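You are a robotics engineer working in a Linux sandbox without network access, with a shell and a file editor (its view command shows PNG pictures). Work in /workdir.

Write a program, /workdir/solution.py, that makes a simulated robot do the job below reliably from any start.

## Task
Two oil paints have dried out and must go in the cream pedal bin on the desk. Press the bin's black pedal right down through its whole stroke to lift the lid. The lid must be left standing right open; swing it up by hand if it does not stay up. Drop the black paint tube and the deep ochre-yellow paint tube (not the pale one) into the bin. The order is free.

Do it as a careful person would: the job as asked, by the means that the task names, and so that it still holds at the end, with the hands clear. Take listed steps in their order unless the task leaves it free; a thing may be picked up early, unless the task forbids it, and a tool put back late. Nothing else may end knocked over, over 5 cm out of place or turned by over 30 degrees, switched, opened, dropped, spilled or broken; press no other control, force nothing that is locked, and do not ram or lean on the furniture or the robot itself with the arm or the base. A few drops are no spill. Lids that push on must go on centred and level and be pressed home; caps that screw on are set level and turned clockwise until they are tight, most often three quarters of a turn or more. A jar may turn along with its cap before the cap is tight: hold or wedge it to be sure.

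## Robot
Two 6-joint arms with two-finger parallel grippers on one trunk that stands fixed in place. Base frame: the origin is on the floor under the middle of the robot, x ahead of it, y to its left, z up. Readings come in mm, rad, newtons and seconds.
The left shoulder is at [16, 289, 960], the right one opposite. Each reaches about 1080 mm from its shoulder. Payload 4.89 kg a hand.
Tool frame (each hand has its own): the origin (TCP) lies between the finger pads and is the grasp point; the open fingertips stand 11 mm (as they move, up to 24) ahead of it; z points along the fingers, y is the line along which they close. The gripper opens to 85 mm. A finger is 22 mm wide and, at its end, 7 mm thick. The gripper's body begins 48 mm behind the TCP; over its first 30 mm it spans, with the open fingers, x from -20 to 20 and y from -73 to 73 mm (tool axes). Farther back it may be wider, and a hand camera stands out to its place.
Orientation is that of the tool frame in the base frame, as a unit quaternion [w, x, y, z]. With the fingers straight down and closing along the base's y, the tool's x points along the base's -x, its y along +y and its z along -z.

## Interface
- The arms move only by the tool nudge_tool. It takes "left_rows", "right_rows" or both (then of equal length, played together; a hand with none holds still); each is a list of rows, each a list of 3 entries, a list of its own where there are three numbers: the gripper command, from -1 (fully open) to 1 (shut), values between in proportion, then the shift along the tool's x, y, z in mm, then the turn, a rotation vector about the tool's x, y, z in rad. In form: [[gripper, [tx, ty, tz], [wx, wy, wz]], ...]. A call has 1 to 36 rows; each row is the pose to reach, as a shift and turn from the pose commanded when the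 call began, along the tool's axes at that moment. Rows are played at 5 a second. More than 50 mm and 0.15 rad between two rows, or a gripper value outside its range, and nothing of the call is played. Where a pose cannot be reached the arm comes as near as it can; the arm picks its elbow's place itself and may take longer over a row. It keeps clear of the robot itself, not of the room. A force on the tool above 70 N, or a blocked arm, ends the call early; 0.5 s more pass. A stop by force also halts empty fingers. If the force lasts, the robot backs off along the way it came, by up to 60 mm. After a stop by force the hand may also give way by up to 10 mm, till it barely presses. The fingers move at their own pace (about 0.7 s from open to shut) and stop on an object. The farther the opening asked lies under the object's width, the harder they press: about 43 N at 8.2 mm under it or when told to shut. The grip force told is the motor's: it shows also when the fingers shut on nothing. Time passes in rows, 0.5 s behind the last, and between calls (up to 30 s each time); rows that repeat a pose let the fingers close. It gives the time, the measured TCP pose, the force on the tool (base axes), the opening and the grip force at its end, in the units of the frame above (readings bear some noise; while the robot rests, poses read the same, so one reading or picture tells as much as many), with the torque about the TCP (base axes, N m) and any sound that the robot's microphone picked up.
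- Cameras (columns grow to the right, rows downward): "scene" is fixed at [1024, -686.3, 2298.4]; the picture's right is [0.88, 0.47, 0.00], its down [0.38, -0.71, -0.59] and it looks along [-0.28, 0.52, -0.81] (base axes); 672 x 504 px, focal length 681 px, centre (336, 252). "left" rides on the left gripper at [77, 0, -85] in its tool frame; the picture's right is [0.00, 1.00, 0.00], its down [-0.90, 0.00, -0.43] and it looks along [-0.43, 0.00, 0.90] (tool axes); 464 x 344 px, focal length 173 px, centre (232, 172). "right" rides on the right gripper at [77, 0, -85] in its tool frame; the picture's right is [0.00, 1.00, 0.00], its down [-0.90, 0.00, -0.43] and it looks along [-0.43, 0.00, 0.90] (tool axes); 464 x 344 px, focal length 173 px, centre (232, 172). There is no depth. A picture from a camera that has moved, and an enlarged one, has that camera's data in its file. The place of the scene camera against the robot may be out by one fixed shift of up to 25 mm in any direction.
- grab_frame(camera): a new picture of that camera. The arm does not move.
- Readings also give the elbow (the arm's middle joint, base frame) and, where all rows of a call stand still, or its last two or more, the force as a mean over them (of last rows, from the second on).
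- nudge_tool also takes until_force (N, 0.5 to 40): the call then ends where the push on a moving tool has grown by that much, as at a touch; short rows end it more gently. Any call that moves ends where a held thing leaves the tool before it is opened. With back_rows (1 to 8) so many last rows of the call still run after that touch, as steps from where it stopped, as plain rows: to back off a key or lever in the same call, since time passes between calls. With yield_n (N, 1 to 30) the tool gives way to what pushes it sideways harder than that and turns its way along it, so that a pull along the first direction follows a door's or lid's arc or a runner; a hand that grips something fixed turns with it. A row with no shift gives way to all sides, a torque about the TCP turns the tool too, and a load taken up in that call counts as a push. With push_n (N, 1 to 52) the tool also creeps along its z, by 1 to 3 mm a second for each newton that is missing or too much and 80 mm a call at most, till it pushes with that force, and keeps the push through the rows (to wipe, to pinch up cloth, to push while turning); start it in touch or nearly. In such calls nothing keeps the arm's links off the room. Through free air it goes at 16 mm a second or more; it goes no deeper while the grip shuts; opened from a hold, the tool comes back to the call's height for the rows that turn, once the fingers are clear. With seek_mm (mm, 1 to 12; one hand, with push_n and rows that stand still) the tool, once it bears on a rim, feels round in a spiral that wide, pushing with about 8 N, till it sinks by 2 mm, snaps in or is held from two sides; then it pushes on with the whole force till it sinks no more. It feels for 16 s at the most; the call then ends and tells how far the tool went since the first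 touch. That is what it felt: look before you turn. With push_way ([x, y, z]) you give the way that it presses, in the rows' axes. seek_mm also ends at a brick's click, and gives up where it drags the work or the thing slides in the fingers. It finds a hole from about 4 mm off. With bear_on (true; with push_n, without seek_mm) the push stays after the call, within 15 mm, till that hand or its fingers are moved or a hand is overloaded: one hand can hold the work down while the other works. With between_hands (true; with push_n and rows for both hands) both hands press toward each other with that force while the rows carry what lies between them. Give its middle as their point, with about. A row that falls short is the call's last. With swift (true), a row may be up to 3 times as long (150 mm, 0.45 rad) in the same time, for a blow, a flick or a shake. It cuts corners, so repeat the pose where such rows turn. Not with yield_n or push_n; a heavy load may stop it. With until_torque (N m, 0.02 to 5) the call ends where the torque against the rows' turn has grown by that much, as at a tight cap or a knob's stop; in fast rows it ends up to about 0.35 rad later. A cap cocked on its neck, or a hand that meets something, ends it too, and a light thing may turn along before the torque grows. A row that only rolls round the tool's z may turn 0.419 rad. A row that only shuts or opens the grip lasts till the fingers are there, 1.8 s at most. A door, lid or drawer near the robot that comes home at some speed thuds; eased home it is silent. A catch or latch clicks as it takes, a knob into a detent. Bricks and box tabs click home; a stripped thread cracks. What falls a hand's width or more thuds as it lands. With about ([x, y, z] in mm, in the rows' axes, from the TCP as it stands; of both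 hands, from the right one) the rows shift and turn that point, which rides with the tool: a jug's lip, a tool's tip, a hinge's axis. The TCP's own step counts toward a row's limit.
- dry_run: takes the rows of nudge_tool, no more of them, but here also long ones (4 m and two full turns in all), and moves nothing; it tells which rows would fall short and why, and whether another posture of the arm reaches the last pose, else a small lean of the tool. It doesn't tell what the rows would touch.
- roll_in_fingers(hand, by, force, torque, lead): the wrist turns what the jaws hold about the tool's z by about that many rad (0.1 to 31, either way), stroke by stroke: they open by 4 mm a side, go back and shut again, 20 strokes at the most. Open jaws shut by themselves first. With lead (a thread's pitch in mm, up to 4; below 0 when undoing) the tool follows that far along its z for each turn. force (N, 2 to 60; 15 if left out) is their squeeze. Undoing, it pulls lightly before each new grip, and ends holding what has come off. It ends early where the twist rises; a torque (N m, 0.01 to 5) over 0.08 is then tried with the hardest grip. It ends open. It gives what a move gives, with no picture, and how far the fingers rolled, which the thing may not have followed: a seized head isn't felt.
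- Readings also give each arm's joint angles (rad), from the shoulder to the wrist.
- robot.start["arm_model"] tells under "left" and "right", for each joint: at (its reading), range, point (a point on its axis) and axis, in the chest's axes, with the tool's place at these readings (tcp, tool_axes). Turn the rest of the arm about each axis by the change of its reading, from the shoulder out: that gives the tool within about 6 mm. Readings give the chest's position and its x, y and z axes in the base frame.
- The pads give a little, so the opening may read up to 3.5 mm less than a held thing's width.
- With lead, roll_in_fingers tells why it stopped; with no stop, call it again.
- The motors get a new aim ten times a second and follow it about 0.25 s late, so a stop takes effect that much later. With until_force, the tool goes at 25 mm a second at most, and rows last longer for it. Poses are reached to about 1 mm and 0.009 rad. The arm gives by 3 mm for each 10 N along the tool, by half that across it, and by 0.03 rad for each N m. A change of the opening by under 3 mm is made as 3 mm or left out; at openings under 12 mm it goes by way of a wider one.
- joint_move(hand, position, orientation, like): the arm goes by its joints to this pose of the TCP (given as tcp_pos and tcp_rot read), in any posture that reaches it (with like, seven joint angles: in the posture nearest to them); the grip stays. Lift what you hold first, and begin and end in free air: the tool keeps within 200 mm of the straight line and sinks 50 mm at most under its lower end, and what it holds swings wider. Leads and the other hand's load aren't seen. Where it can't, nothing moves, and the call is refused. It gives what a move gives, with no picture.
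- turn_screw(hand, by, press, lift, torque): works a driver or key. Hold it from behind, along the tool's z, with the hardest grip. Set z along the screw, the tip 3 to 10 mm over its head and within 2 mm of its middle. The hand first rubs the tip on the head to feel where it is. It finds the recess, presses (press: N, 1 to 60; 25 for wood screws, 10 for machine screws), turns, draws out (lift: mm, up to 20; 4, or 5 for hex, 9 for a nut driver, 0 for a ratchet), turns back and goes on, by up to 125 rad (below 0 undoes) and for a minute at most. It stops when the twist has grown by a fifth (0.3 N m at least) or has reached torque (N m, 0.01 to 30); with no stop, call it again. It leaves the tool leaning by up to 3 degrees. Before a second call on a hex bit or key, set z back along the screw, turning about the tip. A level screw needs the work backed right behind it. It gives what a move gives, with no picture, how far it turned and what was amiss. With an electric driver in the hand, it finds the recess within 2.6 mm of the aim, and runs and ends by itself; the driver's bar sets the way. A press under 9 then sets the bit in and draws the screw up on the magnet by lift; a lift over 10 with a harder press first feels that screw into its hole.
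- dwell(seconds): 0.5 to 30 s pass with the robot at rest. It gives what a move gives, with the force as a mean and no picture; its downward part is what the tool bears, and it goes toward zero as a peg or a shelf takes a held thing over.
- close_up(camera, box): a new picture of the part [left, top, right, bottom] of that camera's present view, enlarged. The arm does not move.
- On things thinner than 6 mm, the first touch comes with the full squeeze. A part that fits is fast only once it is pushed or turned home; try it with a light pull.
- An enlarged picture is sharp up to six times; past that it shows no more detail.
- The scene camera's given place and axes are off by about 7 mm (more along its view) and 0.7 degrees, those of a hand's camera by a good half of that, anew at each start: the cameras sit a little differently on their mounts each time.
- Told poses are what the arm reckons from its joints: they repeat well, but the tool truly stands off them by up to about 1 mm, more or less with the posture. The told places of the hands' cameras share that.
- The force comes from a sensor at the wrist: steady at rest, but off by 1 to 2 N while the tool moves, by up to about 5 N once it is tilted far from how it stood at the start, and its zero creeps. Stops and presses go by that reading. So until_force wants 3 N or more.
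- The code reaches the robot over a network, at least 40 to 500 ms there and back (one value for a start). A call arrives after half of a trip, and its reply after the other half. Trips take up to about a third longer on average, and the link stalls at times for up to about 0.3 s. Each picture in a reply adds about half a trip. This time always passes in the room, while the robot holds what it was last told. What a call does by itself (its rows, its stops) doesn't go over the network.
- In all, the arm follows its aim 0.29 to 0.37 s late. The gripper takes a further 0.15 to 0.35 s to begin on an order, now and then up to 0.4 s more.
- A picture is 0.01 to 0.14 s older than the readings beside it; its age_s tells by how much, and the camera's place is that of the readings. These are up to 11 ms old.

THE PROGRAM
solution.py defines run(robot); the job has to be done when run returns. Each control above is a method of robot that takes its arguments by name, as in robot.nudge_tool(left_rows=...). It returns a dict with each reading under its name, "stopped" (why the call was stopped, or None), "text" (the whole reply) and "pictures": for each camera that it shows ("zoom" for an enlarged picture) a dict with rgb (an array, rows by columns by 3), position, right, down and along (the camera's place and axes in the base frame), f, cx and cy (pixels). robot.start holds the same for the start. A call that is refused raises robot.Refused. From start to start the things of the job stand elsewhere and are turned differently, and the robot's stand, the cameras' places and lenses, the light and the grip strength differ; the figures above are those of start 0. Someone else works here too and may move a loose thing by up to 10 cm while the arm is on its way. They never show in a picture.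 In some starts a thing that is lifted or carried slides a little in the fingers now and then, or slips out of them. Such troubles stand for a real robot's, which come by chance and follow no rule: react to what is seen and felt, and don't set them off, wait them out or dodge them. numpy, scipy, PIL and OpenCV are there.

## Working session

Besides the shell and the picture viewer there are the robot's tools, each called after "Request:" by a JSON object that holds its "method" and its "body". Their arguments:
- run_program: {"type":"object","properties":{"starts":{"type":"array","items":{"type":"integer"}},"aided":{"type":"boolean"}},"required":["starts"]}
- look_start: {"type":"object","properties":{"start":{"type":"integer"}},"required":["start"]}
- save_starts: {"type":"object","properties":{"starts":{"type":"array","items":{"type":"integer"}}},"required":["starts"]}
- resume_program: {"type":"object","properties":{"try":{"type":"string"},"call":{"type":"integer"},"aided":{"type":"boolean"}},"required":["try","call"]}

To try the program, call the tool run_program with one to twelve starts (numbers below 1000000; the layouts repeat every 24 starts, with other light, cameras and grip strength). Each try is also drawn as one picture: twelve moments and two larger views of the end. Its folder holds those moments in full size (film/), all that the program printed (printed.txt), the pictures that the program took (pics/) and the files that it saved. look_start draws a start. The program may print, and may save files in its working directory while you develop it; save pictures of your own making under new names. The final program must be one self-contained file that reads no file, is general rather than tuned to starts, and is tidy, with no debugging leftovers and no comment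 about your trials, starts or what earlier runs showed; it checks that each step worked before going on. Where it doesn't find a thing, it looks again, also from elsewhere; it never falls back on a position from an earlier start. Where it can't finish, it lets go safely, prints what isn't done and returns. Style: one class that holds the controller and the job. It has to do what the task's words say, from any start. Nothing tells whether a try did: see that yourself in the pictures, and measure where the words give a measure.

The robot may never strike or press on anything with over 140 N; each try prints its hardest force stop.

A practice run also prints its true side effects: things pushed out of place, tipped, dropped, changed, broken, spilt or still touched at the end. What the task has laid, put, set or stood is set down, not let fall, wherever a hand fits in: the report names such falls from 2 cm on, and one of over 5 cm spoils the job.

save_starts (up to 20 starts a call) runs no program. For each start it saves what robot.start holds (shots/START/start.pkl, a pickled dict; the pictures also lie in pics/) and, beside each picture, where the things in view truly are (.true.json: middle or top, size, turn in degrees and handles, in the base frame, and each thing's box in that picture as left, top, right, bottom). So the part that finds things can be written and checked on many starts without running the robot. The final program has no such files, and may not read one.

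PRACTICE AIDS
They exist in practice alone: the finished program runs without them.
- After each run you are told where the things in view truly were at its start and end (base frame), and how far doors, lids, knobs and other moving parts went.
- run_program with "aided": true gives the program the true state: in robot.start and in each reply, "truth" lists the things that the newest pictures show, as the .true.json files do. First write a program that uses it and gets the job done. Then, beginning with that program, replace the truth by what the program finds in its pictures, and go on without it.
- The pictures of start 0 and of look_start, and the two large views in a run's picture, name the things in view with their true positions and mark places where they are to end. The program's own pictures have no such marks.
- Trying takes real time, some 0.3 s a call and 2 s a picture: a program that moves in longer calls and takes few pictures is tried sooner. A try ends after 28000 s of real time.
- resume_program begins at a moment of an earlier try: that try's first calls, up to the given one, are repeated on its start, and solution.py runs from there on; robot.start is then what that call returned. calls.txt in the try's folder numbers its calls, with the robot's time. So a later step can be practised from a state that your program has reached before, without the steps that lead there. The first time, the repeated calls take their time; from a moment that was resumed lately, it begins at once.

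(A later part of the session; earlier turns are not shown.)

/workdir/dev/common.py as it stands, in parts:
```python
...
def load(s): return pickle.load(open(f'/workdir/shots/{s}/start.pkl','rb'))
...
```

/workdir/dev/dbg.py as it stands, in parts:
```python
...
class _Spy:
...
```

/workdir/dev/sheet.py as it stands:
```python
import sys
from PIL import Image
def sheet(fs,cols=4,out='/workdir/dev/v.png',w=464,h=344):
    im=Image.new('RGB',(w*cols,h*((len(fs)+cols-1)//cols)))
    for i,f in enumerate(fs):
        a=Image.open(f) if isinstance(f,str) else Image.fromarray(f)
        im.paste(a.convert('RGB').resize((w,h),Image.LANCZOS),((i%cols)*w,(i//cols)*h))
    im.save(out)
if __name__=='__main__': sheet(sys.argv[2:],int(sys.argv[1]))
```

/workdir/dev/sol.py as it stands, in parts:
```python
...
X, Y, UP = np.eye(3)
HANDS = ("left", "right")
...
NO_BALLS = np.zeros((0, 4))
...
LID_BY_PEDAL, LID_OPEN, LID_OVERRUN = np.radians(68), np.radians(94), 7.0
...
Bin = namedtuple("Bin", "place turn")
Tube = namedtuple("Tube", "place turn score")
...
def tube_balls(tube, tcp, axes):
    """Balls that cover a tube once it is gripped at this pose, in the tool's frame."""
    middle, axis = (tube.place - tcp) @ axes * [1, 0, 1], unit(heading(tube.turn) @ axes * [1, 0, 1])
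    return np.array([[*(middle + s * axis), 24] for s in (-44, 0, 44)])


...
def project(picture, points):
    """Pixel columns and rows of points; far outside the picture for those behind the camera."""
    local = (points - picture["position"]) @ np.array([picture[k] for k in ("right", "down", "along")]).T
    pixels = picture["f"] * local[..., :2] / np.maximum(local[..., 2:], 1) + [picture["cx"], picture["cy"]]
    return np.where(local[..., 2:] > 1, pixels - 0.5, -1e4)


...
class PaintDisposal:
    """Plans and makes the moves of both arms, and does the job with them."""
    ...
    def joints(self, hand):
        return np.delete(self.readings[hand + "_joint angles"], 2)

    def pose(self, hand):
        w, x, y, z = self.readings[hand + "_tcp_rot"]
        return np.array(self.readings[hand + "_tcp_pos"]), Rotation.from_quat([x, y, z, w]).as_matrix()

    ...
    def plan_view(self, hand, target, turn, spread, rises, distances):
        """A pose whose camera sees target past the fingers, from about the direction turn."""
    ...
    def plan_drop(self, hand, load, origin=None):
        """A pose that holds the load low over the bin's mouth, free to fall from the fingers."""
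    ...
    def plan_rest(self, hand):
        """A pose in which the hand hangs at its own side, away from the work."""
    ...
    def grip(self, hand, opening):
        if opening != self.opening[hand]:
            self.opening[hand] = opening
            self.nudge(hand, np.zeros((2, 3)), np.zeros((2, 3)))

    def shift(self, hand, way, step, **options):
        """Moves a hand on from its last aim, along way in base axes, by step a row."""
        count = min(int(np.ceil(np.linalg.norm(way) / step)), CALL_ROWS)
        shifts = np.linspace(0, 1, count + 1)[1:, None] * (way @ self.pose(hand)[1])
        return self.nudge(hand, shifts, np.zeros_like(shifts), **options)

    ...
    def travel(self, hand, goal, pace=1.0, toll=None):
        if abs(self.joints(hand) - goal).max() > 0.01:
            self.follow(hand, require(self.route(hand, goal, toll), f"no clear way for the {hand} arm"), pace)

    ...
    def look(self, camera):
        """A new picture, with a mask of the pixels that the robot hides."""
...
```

View /workdir/runs/010_start0/film.png

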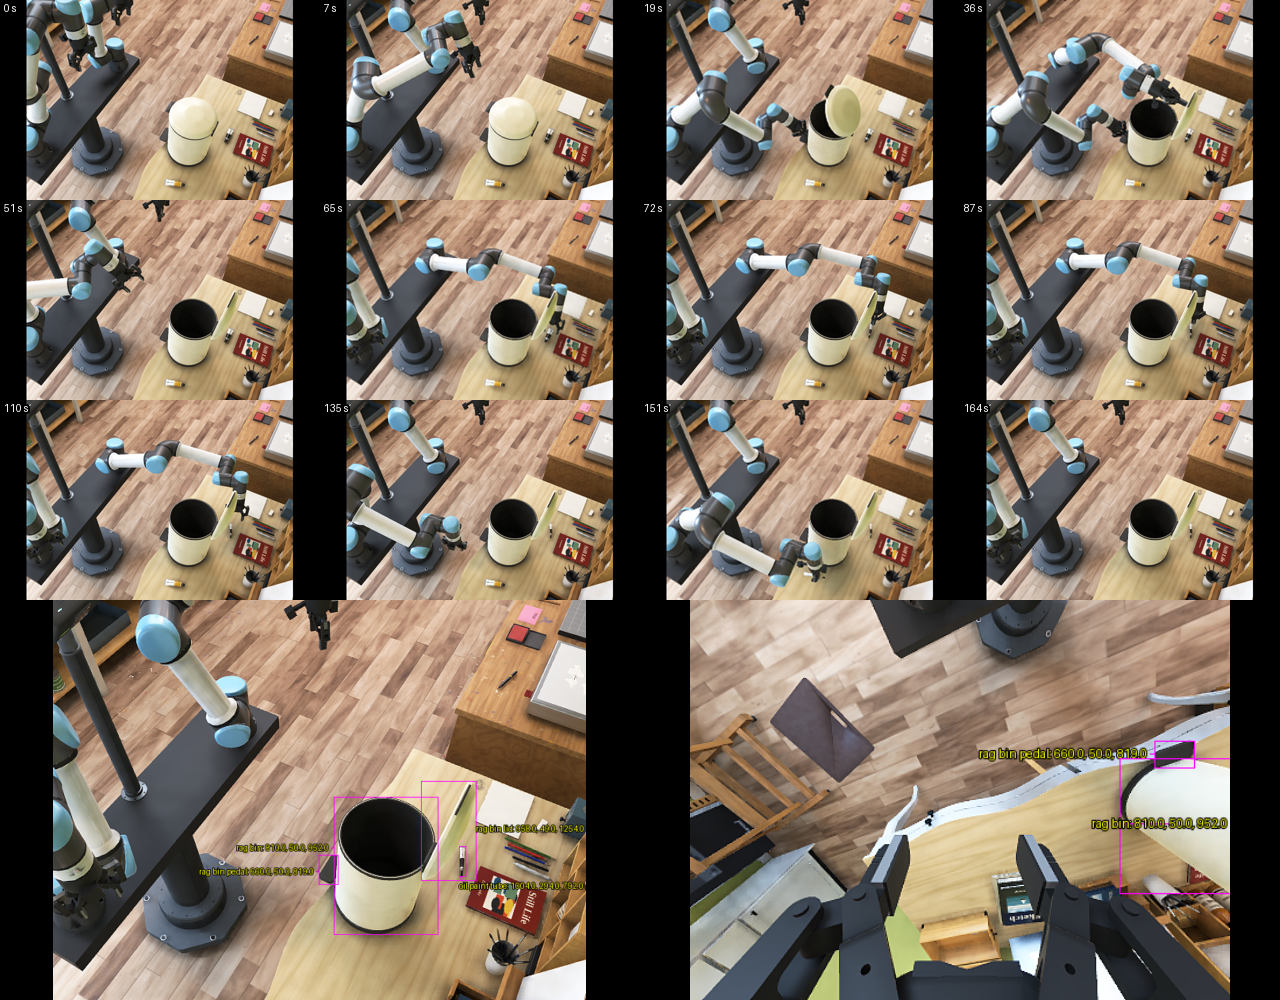

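```bash
cd /workdir; cat > dev/lg.sh <<'EOF'
#!/bin/bash
sed 's/edal\[[^]]*\]//; s/ bin\[[^]]*\][-0-9.]*//; s/ lid\[[^]]*\]//; s/cpu.*//; s/\.0\b//g; s/ \(book\|anel\|ncil\|aser\|rush\|ener\|tray\|asel\|awer\|lasp\| box\|ttle\| cup\| pot\| jar\)\[[^]]*\][-0-9.]* [-0-9.]*//g; s/stopped in row \([0-9]*\) ([a-z]* hand): /STOP\1 /; s/; the commanded pose is now the measured one//; s/the force on the tool changed by as much as was asked/touch/' "$1/log.txt" | cut -c1-170
EOF
chmod +x dev/lg.sh; dev/lg.sh runs/010_start0 | tail -19 | grep -v look;  dev/lg.sh runs/010_start9 | grep "#\|^[a-z!]" | grep -v look | sed -n 4,80p; cd dev; python3 lk.py 4 ../runs/010_start0/look0{24,29,31,38,40,54,63}.pkl $(ls ../runs/010_start0/look*|tail -2|head -1)
```

```text
find_tube ochre
    locate_tubes ochre [840, -196] -165 0.73; [336, -284] 165 0.09; 
  #67 t138.3 r rows9 p[724.8, -234.7, 1023.8] F[-2.1, 0.6, 1.7] o85.2 
    locate_tubes ochre [852, -184] -165 0.75; [1136, -196] 150 0.06; 
  #69 t141.7 r rows9 p[851.8, -183.8, 920.5] F[-1.1, 0.2, 0.6] o66.4 
    locate_tubes ochre [846, -184] -165 0.89; [926, -178] -15 0.01; 
  #71 t144 r rows3 p[854.1, -182.5, 845.9] F[-0.6, 0.1, 0.9] o66.4 
  #72 t146.6 r rows7 p[856.6, -181.6, 807] F[-0.7, -0.1, 0.8] o66.4 
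  #73 t148.7 r rows2 p[856.3, -180.7, 807.5] F[-0.6, 0.2, 1.7] o18.8 
  #74 t150.9 r rows7 p[849.7, -184.3, 920.6] F[-0.6, -0.4, -0.8] o14 
drop_in
  #75 t156.2 r rows20 p[814.5, 51.5, 1228.2] F[-2.3, 1.2, 1.8] o14 
  #76 t158.2 r rows2 p[814.6, 51.1, 1228.4] F[-2.2, 0.8, 2.1] o66  heard: thud
  #78 t163.2 r rows19 p[394.8, -475.6, 1296.1] F[-0.1, -0.4, -0.2] o66 
press_pedal left
  #6 t10.7 l rows11 p[420.7, 677.1, 923.4] F[-0.3, 0.3, -0.5] o0 
  #8 t12.6 l rows3 p[448.6, 663.5, 869.9] F[-1.1, 0.8, -0.6] o0 
  #9 t15.3 l rows11 p[448.4, 663.6, 848.7] F[-0.3, 1, 1.5] o0 STOP10 touch; the commanded pose now lies on the row's line, as far along as the tool got
  #10 t17.4 l rows6 p[448.5, 663.5, 828.9] F[0.8, -1.5, 10] o0  heard: click
  #11 t18.4 l rows1 p[448.8, 663.4, 826] F[1.1, -0.8, 9.1] o0 
  #12 t19.5 l rows1 p[449.1, 663.6, 823.9] F[0.1, -0.8, 7.3] o0 
  #13 t20.5 l rows1 p[449.1, 663.5, 821.8] F[0.1, -0.4, 6.4] o0 
  #14 t21.6 l rows1 p[448.8, 663.4, 820.3] F[-0.2, -0.5, 10.3] o0 
  #15 t22.6 l rows1 p[448.8, 663.5, 820.2] F[-0.4, -1.4, 15.2] o0 
release_pedal left
  #16 t26.3 l rows14 p[448.5, 663.5, 854.7] F[-0.8, 0.1, -0.2] o0  heard: thud
  #17 t27.7 l rows3 p[421.2, 674.6, 924.1] F[0.3, 0.6, -0.7] o0 
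  #18 t31.3 l rows13 p[402.2, 700.6, 1102.3] F[-2.5, 0.4, -0.8] o0 
push_lid left
  #19 t51.2 l rows36 p[685.9, 622.4, 1389.4] F[-2, 0.2, -0.9] o0 
  #20 t54 l rows4 p[731.1, 613.2, 1389.4] F[-6.9, 1.6, -1.4] o0 
  #21 t55.8 l rows5 p[674, 623.7, 1389.7] F[-1.8, 0.9, -0.3] o0 
survey_bin
  #22 t58.7 l rows10 p[338.6, 751.4, 1297.4] F[-0.9, 0.5, -0.4] o84.8 
pick_up black
find_tube black
  #26 t64.2 l rows12 p[343.5, 768.5, 1041] F[-0.5, 0.3, -0.1] o84.8 
  #28 t68 l rows11 p[372.5, 748.7, 919.1] F[-0.3, 0.3, -0.2] o66 
  #30 t70.7 l rows3 p[392, 750.9, 847.5] F[-0.4, -0.3, -0.5] o66 
  #31 t73.3 l rows7 p[395.9, 752.4, 808.5] F[0.2, 0.3, -0.5] o66 
  #32 t75.3 l rows2 p[395.9, 752.6, 808.3] F[0.4, 0.5, -0.4] o22.4 
  #33 t77.4 l rows6 p[372.5, 746.4, 917.8] F[-0.4, 0, -1.8] o19.6 
drop_in
  #34 t82.5 l rows19 p[606.3, 627.8, 1211.1] F[-1.3, 1.1, -0.9] o19.6 
  #35 t84.5 l rows2 p[606.2, 628.1, 1211.1] F[-1.2, 1.1, -0.4] o66.4  heard: thud
pick_up ochre
find_tube ochre
  #38 t89.6 l rows12 p[431.6, 862.5, 1047.7] F[-0.9, 0.1, 0.3] o85.2 
  #40 t95.5 l rows20 p[667.5, 364.5, 1100.2] F[-0.4, 0.6, -0.8] o85.2 
  #41 t97.1 l rows4 p[755.9, 321.9, 982.8] F[-0.2, 0.3, -1] o85.2 
  #43 t102.9 l rows20 p[615.9, 585, 1330.2] F[0.2, -0.6, -0.3] o85.2 
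  #44 t107 l rows16 p[562.7, 927.6, 1041.9] F[-1, 0.8, -0.5] o85.2 
  #46 t112.4 l rows19 p[646.1, 582.9, 1413.1] F[0.2, 0.3, -1] o85.2 
  #47 t116.7 l rows17 p[828.8, 434.9, 975.1] F[0.2, 0.9, -1.2] o85.2 
  #49 t124.6 l rows27 p[300.5, 935, 1095.6] F[-1, 0.7, -0.2] o85.2 
  #50 t126 l rows3 p[221.4, 1000.5, 1046.4] F[-1.1, 0.9, -0.4] o85.2 
  #52 t135.2 l rows33 p[870.1, 179.2, 1007.9] F[0, 0.8, -0.2] o85.2 
  #54 t139.7 l rows15 p[980.3, 311.9, 922.1] F[-0.1, 1.1, -0.4] o66.4 
  #56 t142.2 l rows3 p[988, 311.6, 849] F[-0.2, 0.9, 0.1] o66.4 
  #57 t144.8 l rows7 p[990.3, 313.7, 810.6] F[0.1, -0.6, -0.5] o66.4 
  #58 t146.8 l rows2 p[991, 313.6, 813.5] F[-1, 1.1, 4.9] o20 
  #59 t148.9 l rows6 p[978.7, 308.6, 919.8] F[-0.3, 0.8, -1.1] o15.6 
drop_in
  #60 t158.1 l rows36 p[616.8, 624.3, 1262.7] F[-0.1, 0.2, -0.8] o14 
  #61 t159.3 l rows2 p[616.4, 636.6, 1218.1] F[-0.1, 0.1, -0.7] o14 
  #62 t162.2 l rows2 p[616.4, 637.5, 1217.3] F[-0.4, 0.3, -0.3] o65.6  heard: thud
  #64 t165.1 l rows8 p[375.7, 479.1, 1294.4] F[0, 0.6, -0.3] o65.6 
```

View /workdir/dev/v.png

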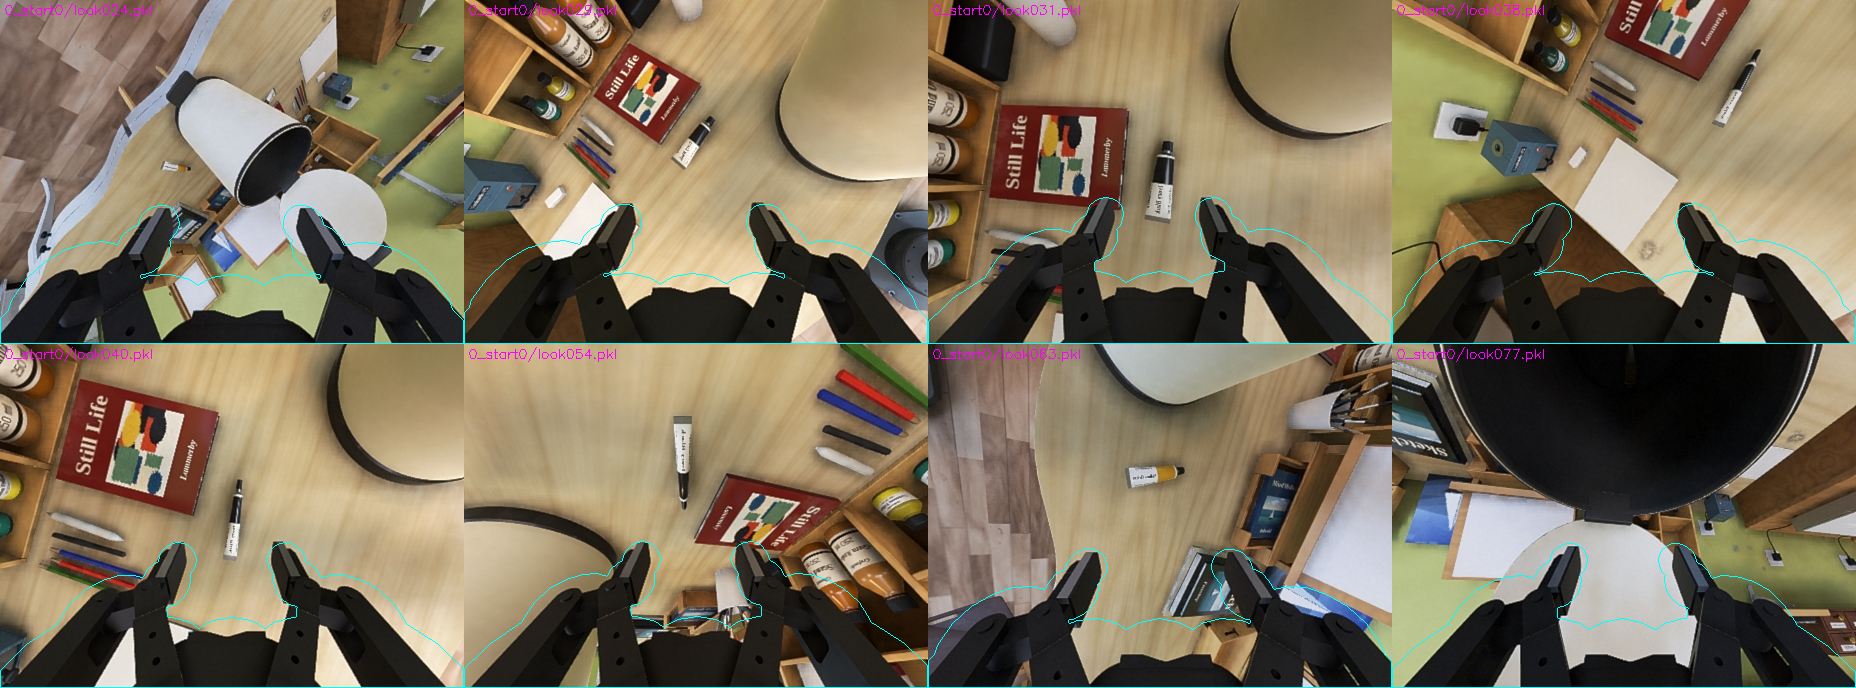

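```bash
cd /workdir/dev; cat sol.py dbg.py > ../solution.py; cat >> ../solution.py <<'EOF'
def run(robot):
    j=PaintDisposal(_Spy(robot));j.bin=Bin(np.array([814.,50,0]),np.pi);j.lid=LID_OPEN;h='left';j.opening[h]=66
    j.rest={k:j.plan_rest(k).joints[0] for k in HANDS}
    def st(t): print(t,j.readings[h+'_opening'],j.readings[h+'_finger_force'],j.readings[h+'_wrist_force'])
    for w in (42,38,35,32,29,26):
        j.grip(h,w);st(w);j.readings=robot.dwell(seconds=.5);st(' dwell')
        if j.readings[h+'_finger_force']>5:break
    j.look(h)
    j.shift(h,100*UP,15);st('lift');j.readings=robot.dwell(seconds=2);st(' dwell');j.look(h)
    j.load[h]=tube_balls(Tube(np.array([1004,254,889.]),1.54,1),*j.pose(h))
    j.travel(h,j.plan_drop(h,j.load[h]).joints[0],.7);st('over');j.look(h)
    j.grip(h,66);j.load[h]=NO_BALLS;print(j.readings['text'])
    s=j.plan_view(h,j.bin.place+800*UP,np.pi,3,(1.45,1.56),(520,600));j.travel(h,s.joints[0]);p=j.look(h)
    u=project(p,j.bin.place+800*UP);robot.close_up(camera=h,box=[int(u[0]-60),int(u[1]-45),int(u[0]+60),int(u[1]+45)])
EOF
./lg.sh ../runs/010_start9 | grep locate_tubes; python3 lk.py 4 $(ls ../runs/010_start9/look*|tail -14|head -12)
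```

```text
    locate_tubes black [392, 752] -150 0.75; [1132, 312] 135 0.35; 
    locate_tubes black [392, 748] -150 0.86; [312, 712] 15 0.14; 
    locate_tubes black [396, 750] -150 0.86; [462, 796] 38 0.06; 
    locate_tubes ochre [1096, -528] 90 0.14; [1088, -612] 150 0.11; 
    locate_tubes ochre [616, 1136] 30 0.10; [720, 1004] 150 0.09; 
    locate_tubes ochre [1155, 627] 105 0.08; [999, 743] -30 0.07; 
    locate_tubes ochre [889, 1062] 0 0.12; [733, 1206] 75 0.10; 
    locate_tubes ochre [1121, 612] 150 0.10; [785, 956] -15 0.09; 
    locate_tubes ochre [63, 1299] -75 0.03; [127, 1239] -165 0.02; 
    locate_tubes ochre [982, 323] 135 0.48; [1170, 531] -60 0.09; 
    locate_tubes ochre [984, 325] 128 0.68; [1112, 361] -165 0.01; 
```

Request:
{"method": "resume_program", "body": {"try": "runs/010_start0", "call": 33, "aided": true}}

```text
start 0: the program crashed; ended at 93 s after 17 calls; force stops 0; side effects: none; picture: runs/011_start0/film.png
truly, at the start (base frame, mm): rag bin pedal middle [660.0, 50.0, 819.0], turned to -0.0 degrees (shut 0.0, open 6.0); rag bin lid middle [809.0, 50.0, 1143.0], turned to -0.0 degrees (shut 0.0, open 94.0); oil paint tube middle [1004.0, 254.0, 792.0], turned 88.0 degrees; rag bin middle [810.0, 50.0, 952.0], turned -90.0 degrees; oil paint tube middle [842.0, -187.0, 792.0], turned -162.0 degrees
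truly, at the end (base frame, mm): rag bin pedal middle [660.0, 50.0, 819.0], turned to -0.0 degrees (shut 0.0, open 6.0); rag bin lid middle [958.0, 49.0, 1254.0], turned to 94.0 degrees (shut 0.0, open 94.0); oil paint tube middle [1019.0, 273.0, 792.0], turned 106.0 degrees; rag bin middle [810.0, 50.0, 952.0], turned -90.0 degrees; oil paint tube middle [842.0, -187.0, 792.0], turned -162.0 degrees; art book middle [1170.0, 230.0, 786.0], turned -88.0 degrees; blunt pencil middle [1185.0, 413.0, 784.0], turned 1.0 degrees; desk first upper drawer middle [836.0, 190.0, 717.0], slid to 0.0 (shut 0.0, open 336.0); charcoal stick middle [1200.0, 390.0, 784.0], turned -178.0 degrees; blending stump middle [1215.0, 365.0, 785.0], turned 178.0 degrees; blunt pencil middle [1185.0, 429.0, 784.0], turned 0.0 degrees; blunt pencil middle [1185.0, 445.0, 784.0], turned -1.0 degrees; round brush middle [1183.0, 31.0, 859.0], turned 168.0 degrees; round brush middle [1193.0, 39.0, 855.0], turned 160.0 degrees; round brush middle [1206.0, 40.0, 851.0], turned 169.0 degrees; round brush middle [1182.0, 10.0, 861.0], turned 145.0 degrees
truly, parts that move: rag bin pedal turns from 0 (shut) to 6 (open) degrees: -0 at the start, -0 to 6.5 on the way, -0 at the end; rag bin lid turns from 0 (shut) to 94 (open) degrees: -0 at the start, -0 to 94 on the way, 94 at the end; desk first upper drawer slides from 0 (shut) to 336 (open) mm: 0 at the start, 0 to 0 on the way, 0 at the end; desk first lower drawer slides from 0 (shut) to 336 (open) mm: 0 at the start, 0 to 0 on the way, 0 at the end
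42 42.0 0.0 [0.4, 0.2, -1.3]
 dwell 42.0 0.1 [0.5, 0.0, -1.4]
38 38.0 0.0 [0.6, 0.1, -1.2]
 dwell 38.0 0.1 [0.4, 0.1, -1.3]
35 35.2 0.0 [0.4, 0.1, -1.3]
 dwell 35.2 0.1 [0.4, 0.0, -1.1]
32 32.0 0.1 [0.3, 0.0, -1.2]
 dwell 32.0 0.1 [0.3, 0.0, -1.3]
29 30.0 2.3 [0.1, 0.0, -0.6]
 dwell 30.0 3.2 [0.1, -0.2, -0.6]
26 29.2 11.4 [0.3, 0.0, -0.8]
 dwell 29.2 11.9 [0.4, 0.2, -0.9]
lift 29.2 11.7 [0.1, -0.4, -2.0]
 dwell 29.2 11.4 [-0.1, -0.3, -2.0]
Traceback (most recent call last):
  File "solution.py", line 1027, in run
    j.travel(h,j.plan_drop(h,j.load[h]).joints[0],.7);st('over');j.look(h)
    ~~~~~~~~^^^^^^^^^^^^^^^^^^^^^^^^^^^^^^^^^^^^^^^^^
  File "solution.py", line 700, in travel
    self.follow(hand, require(self.route(hand, goal, toll), f"no clear way for the {hand} arm"), pace)
    ~~~~~~~~~~~^^^^^^^^^^^^^^^^^^^^^^^^^^^^^^^^^^^^^^^^^^^^^^^^^^^^^^^^^^^^^^^^^^^^^^^^^^^^^^^^^^^^^^^
  File "solution.py", line 694, in follow
    require(self.play(hand, postures, pace), f"the {hand} arm was stopped: {self.readings['stopped']}")
    ~~~~~~~^^^^^^^^^^^^^^^^^^^^^^^^^^^^^^^^^^^^^^^^^^^^^^^^^^^^^^^^^^^^^^^^^^^^^^^^^^^^^^^^^^^^^^^^^^^^
  File "solution.py", line 97, in require
    raise RuntimeError(trouble)
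RuntimeError: the left arm was stopped: stopped in row 4 (left hand): the held thing left the tool; the commanded pose is now the measured one
```

View /workdir/dev/v.png

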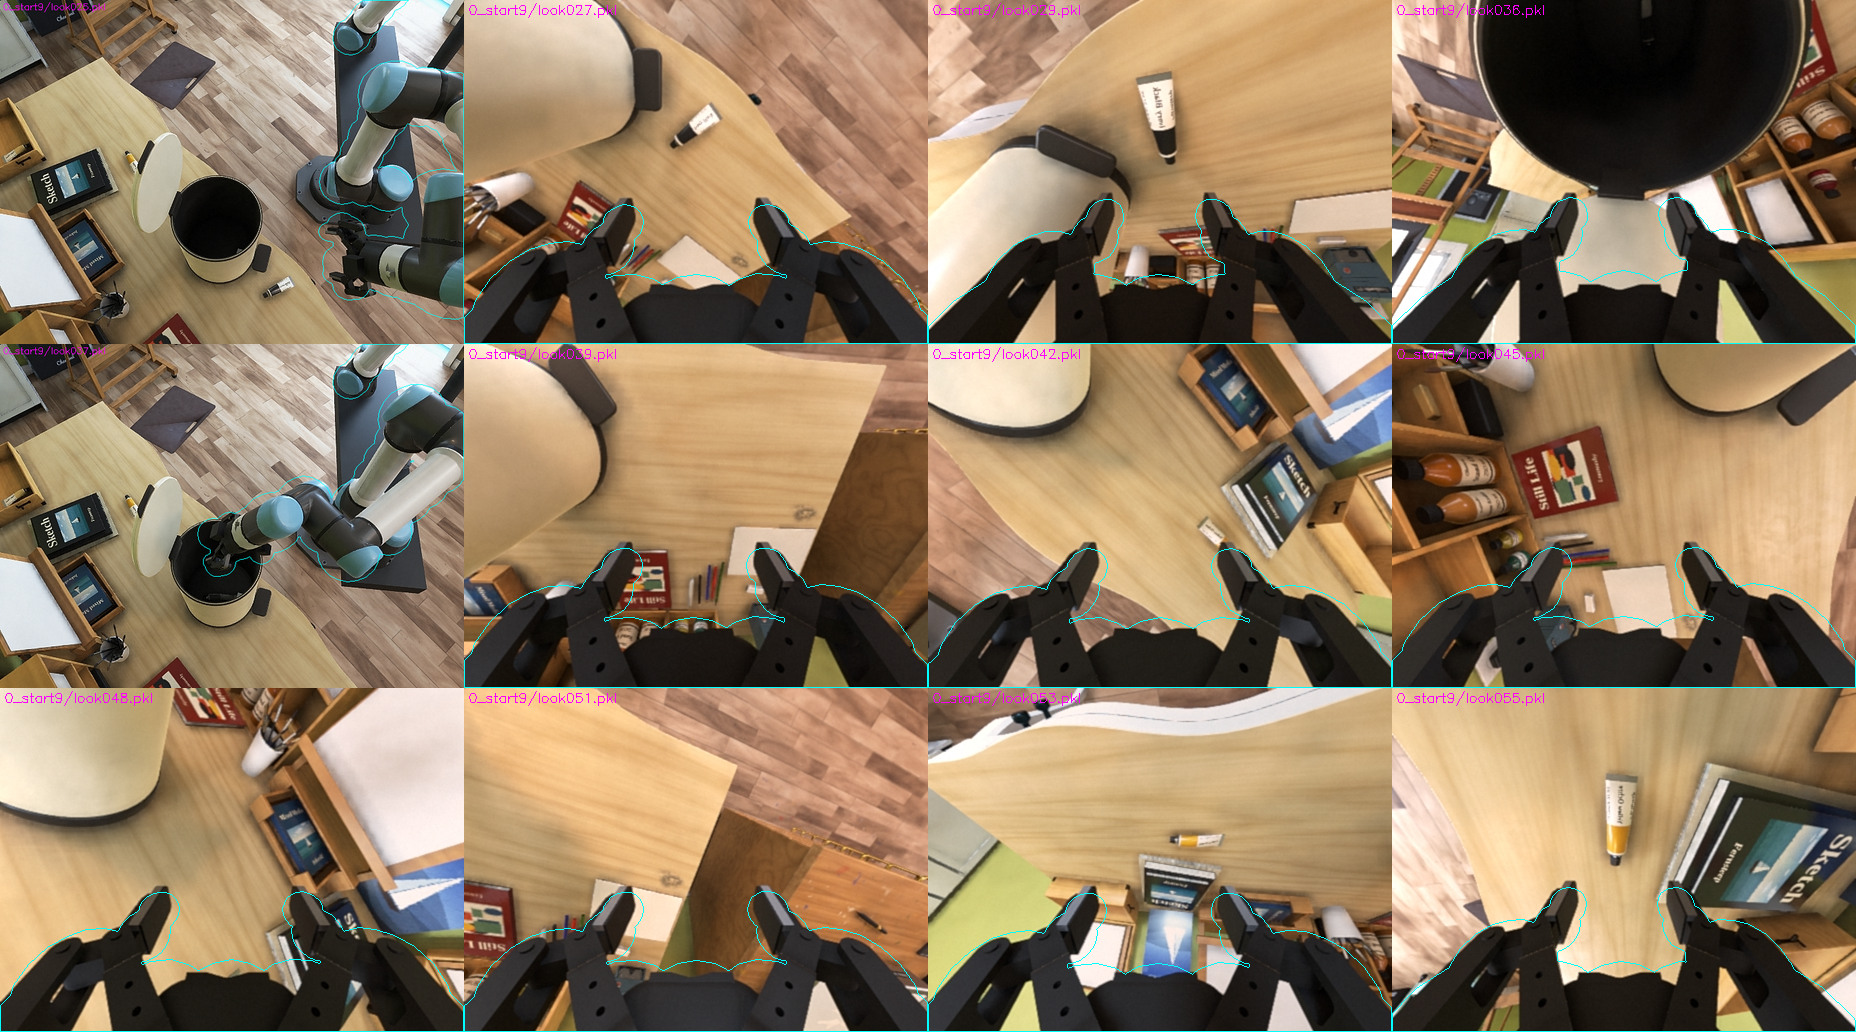

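```bash
cd /workdir/dev; ./lg.sh ../runs/011_start0 | tail -18 | cut -c1-200|head -8; python3 lk.py 2 ../runs/011_start0/look*.pkl; cat ../runs/011_start0/calls.txt | tail -5
```

```text
  #1 t69.6 l rows2 p[1005.3, 250.3, 809.8] F[0.4, 0.2, -1.3] o42 
  #2 t72.7 l rows2 p[1005.3, 250.3, 809.8] F[0.6, 0.1, -1.2] o38 
  #3 t75.2 l rows2 p[1005.3, 250.3, 809.8] F[0.4, 0.1, -1.3] o35.2 
  #4 t78.3 l rows2 p[1005.3, 250.3, 809.8] F[0.3, 0, -1.2] o32 
  #5 t81.5 l rows2 p[1005.2, 250.3, 809.9] F[0.1, 0, -0.6] o30 
  #6 t84.1 l rows2 p[1005.2, 250.3, 809.9] F[0.3, 0, -0.8] o29.2 
  #7 look left |  -0  94 tube[1007, 255, 792]92    tube[842, -187, 792]-162  tump[1215, 365, 785]178  tick[1200, 390, 784]-178 
  #8 t88 l rows7 p[1005.4, 251.3, 908.9] F[0.1, -0.4, -2] o29.2 
46 85.6 s grab_frame
47 88.0 s nudge_tool
48 90.7 s dwell
49 90.8 s grab_frame
50 92.9 s nudge_tool
```

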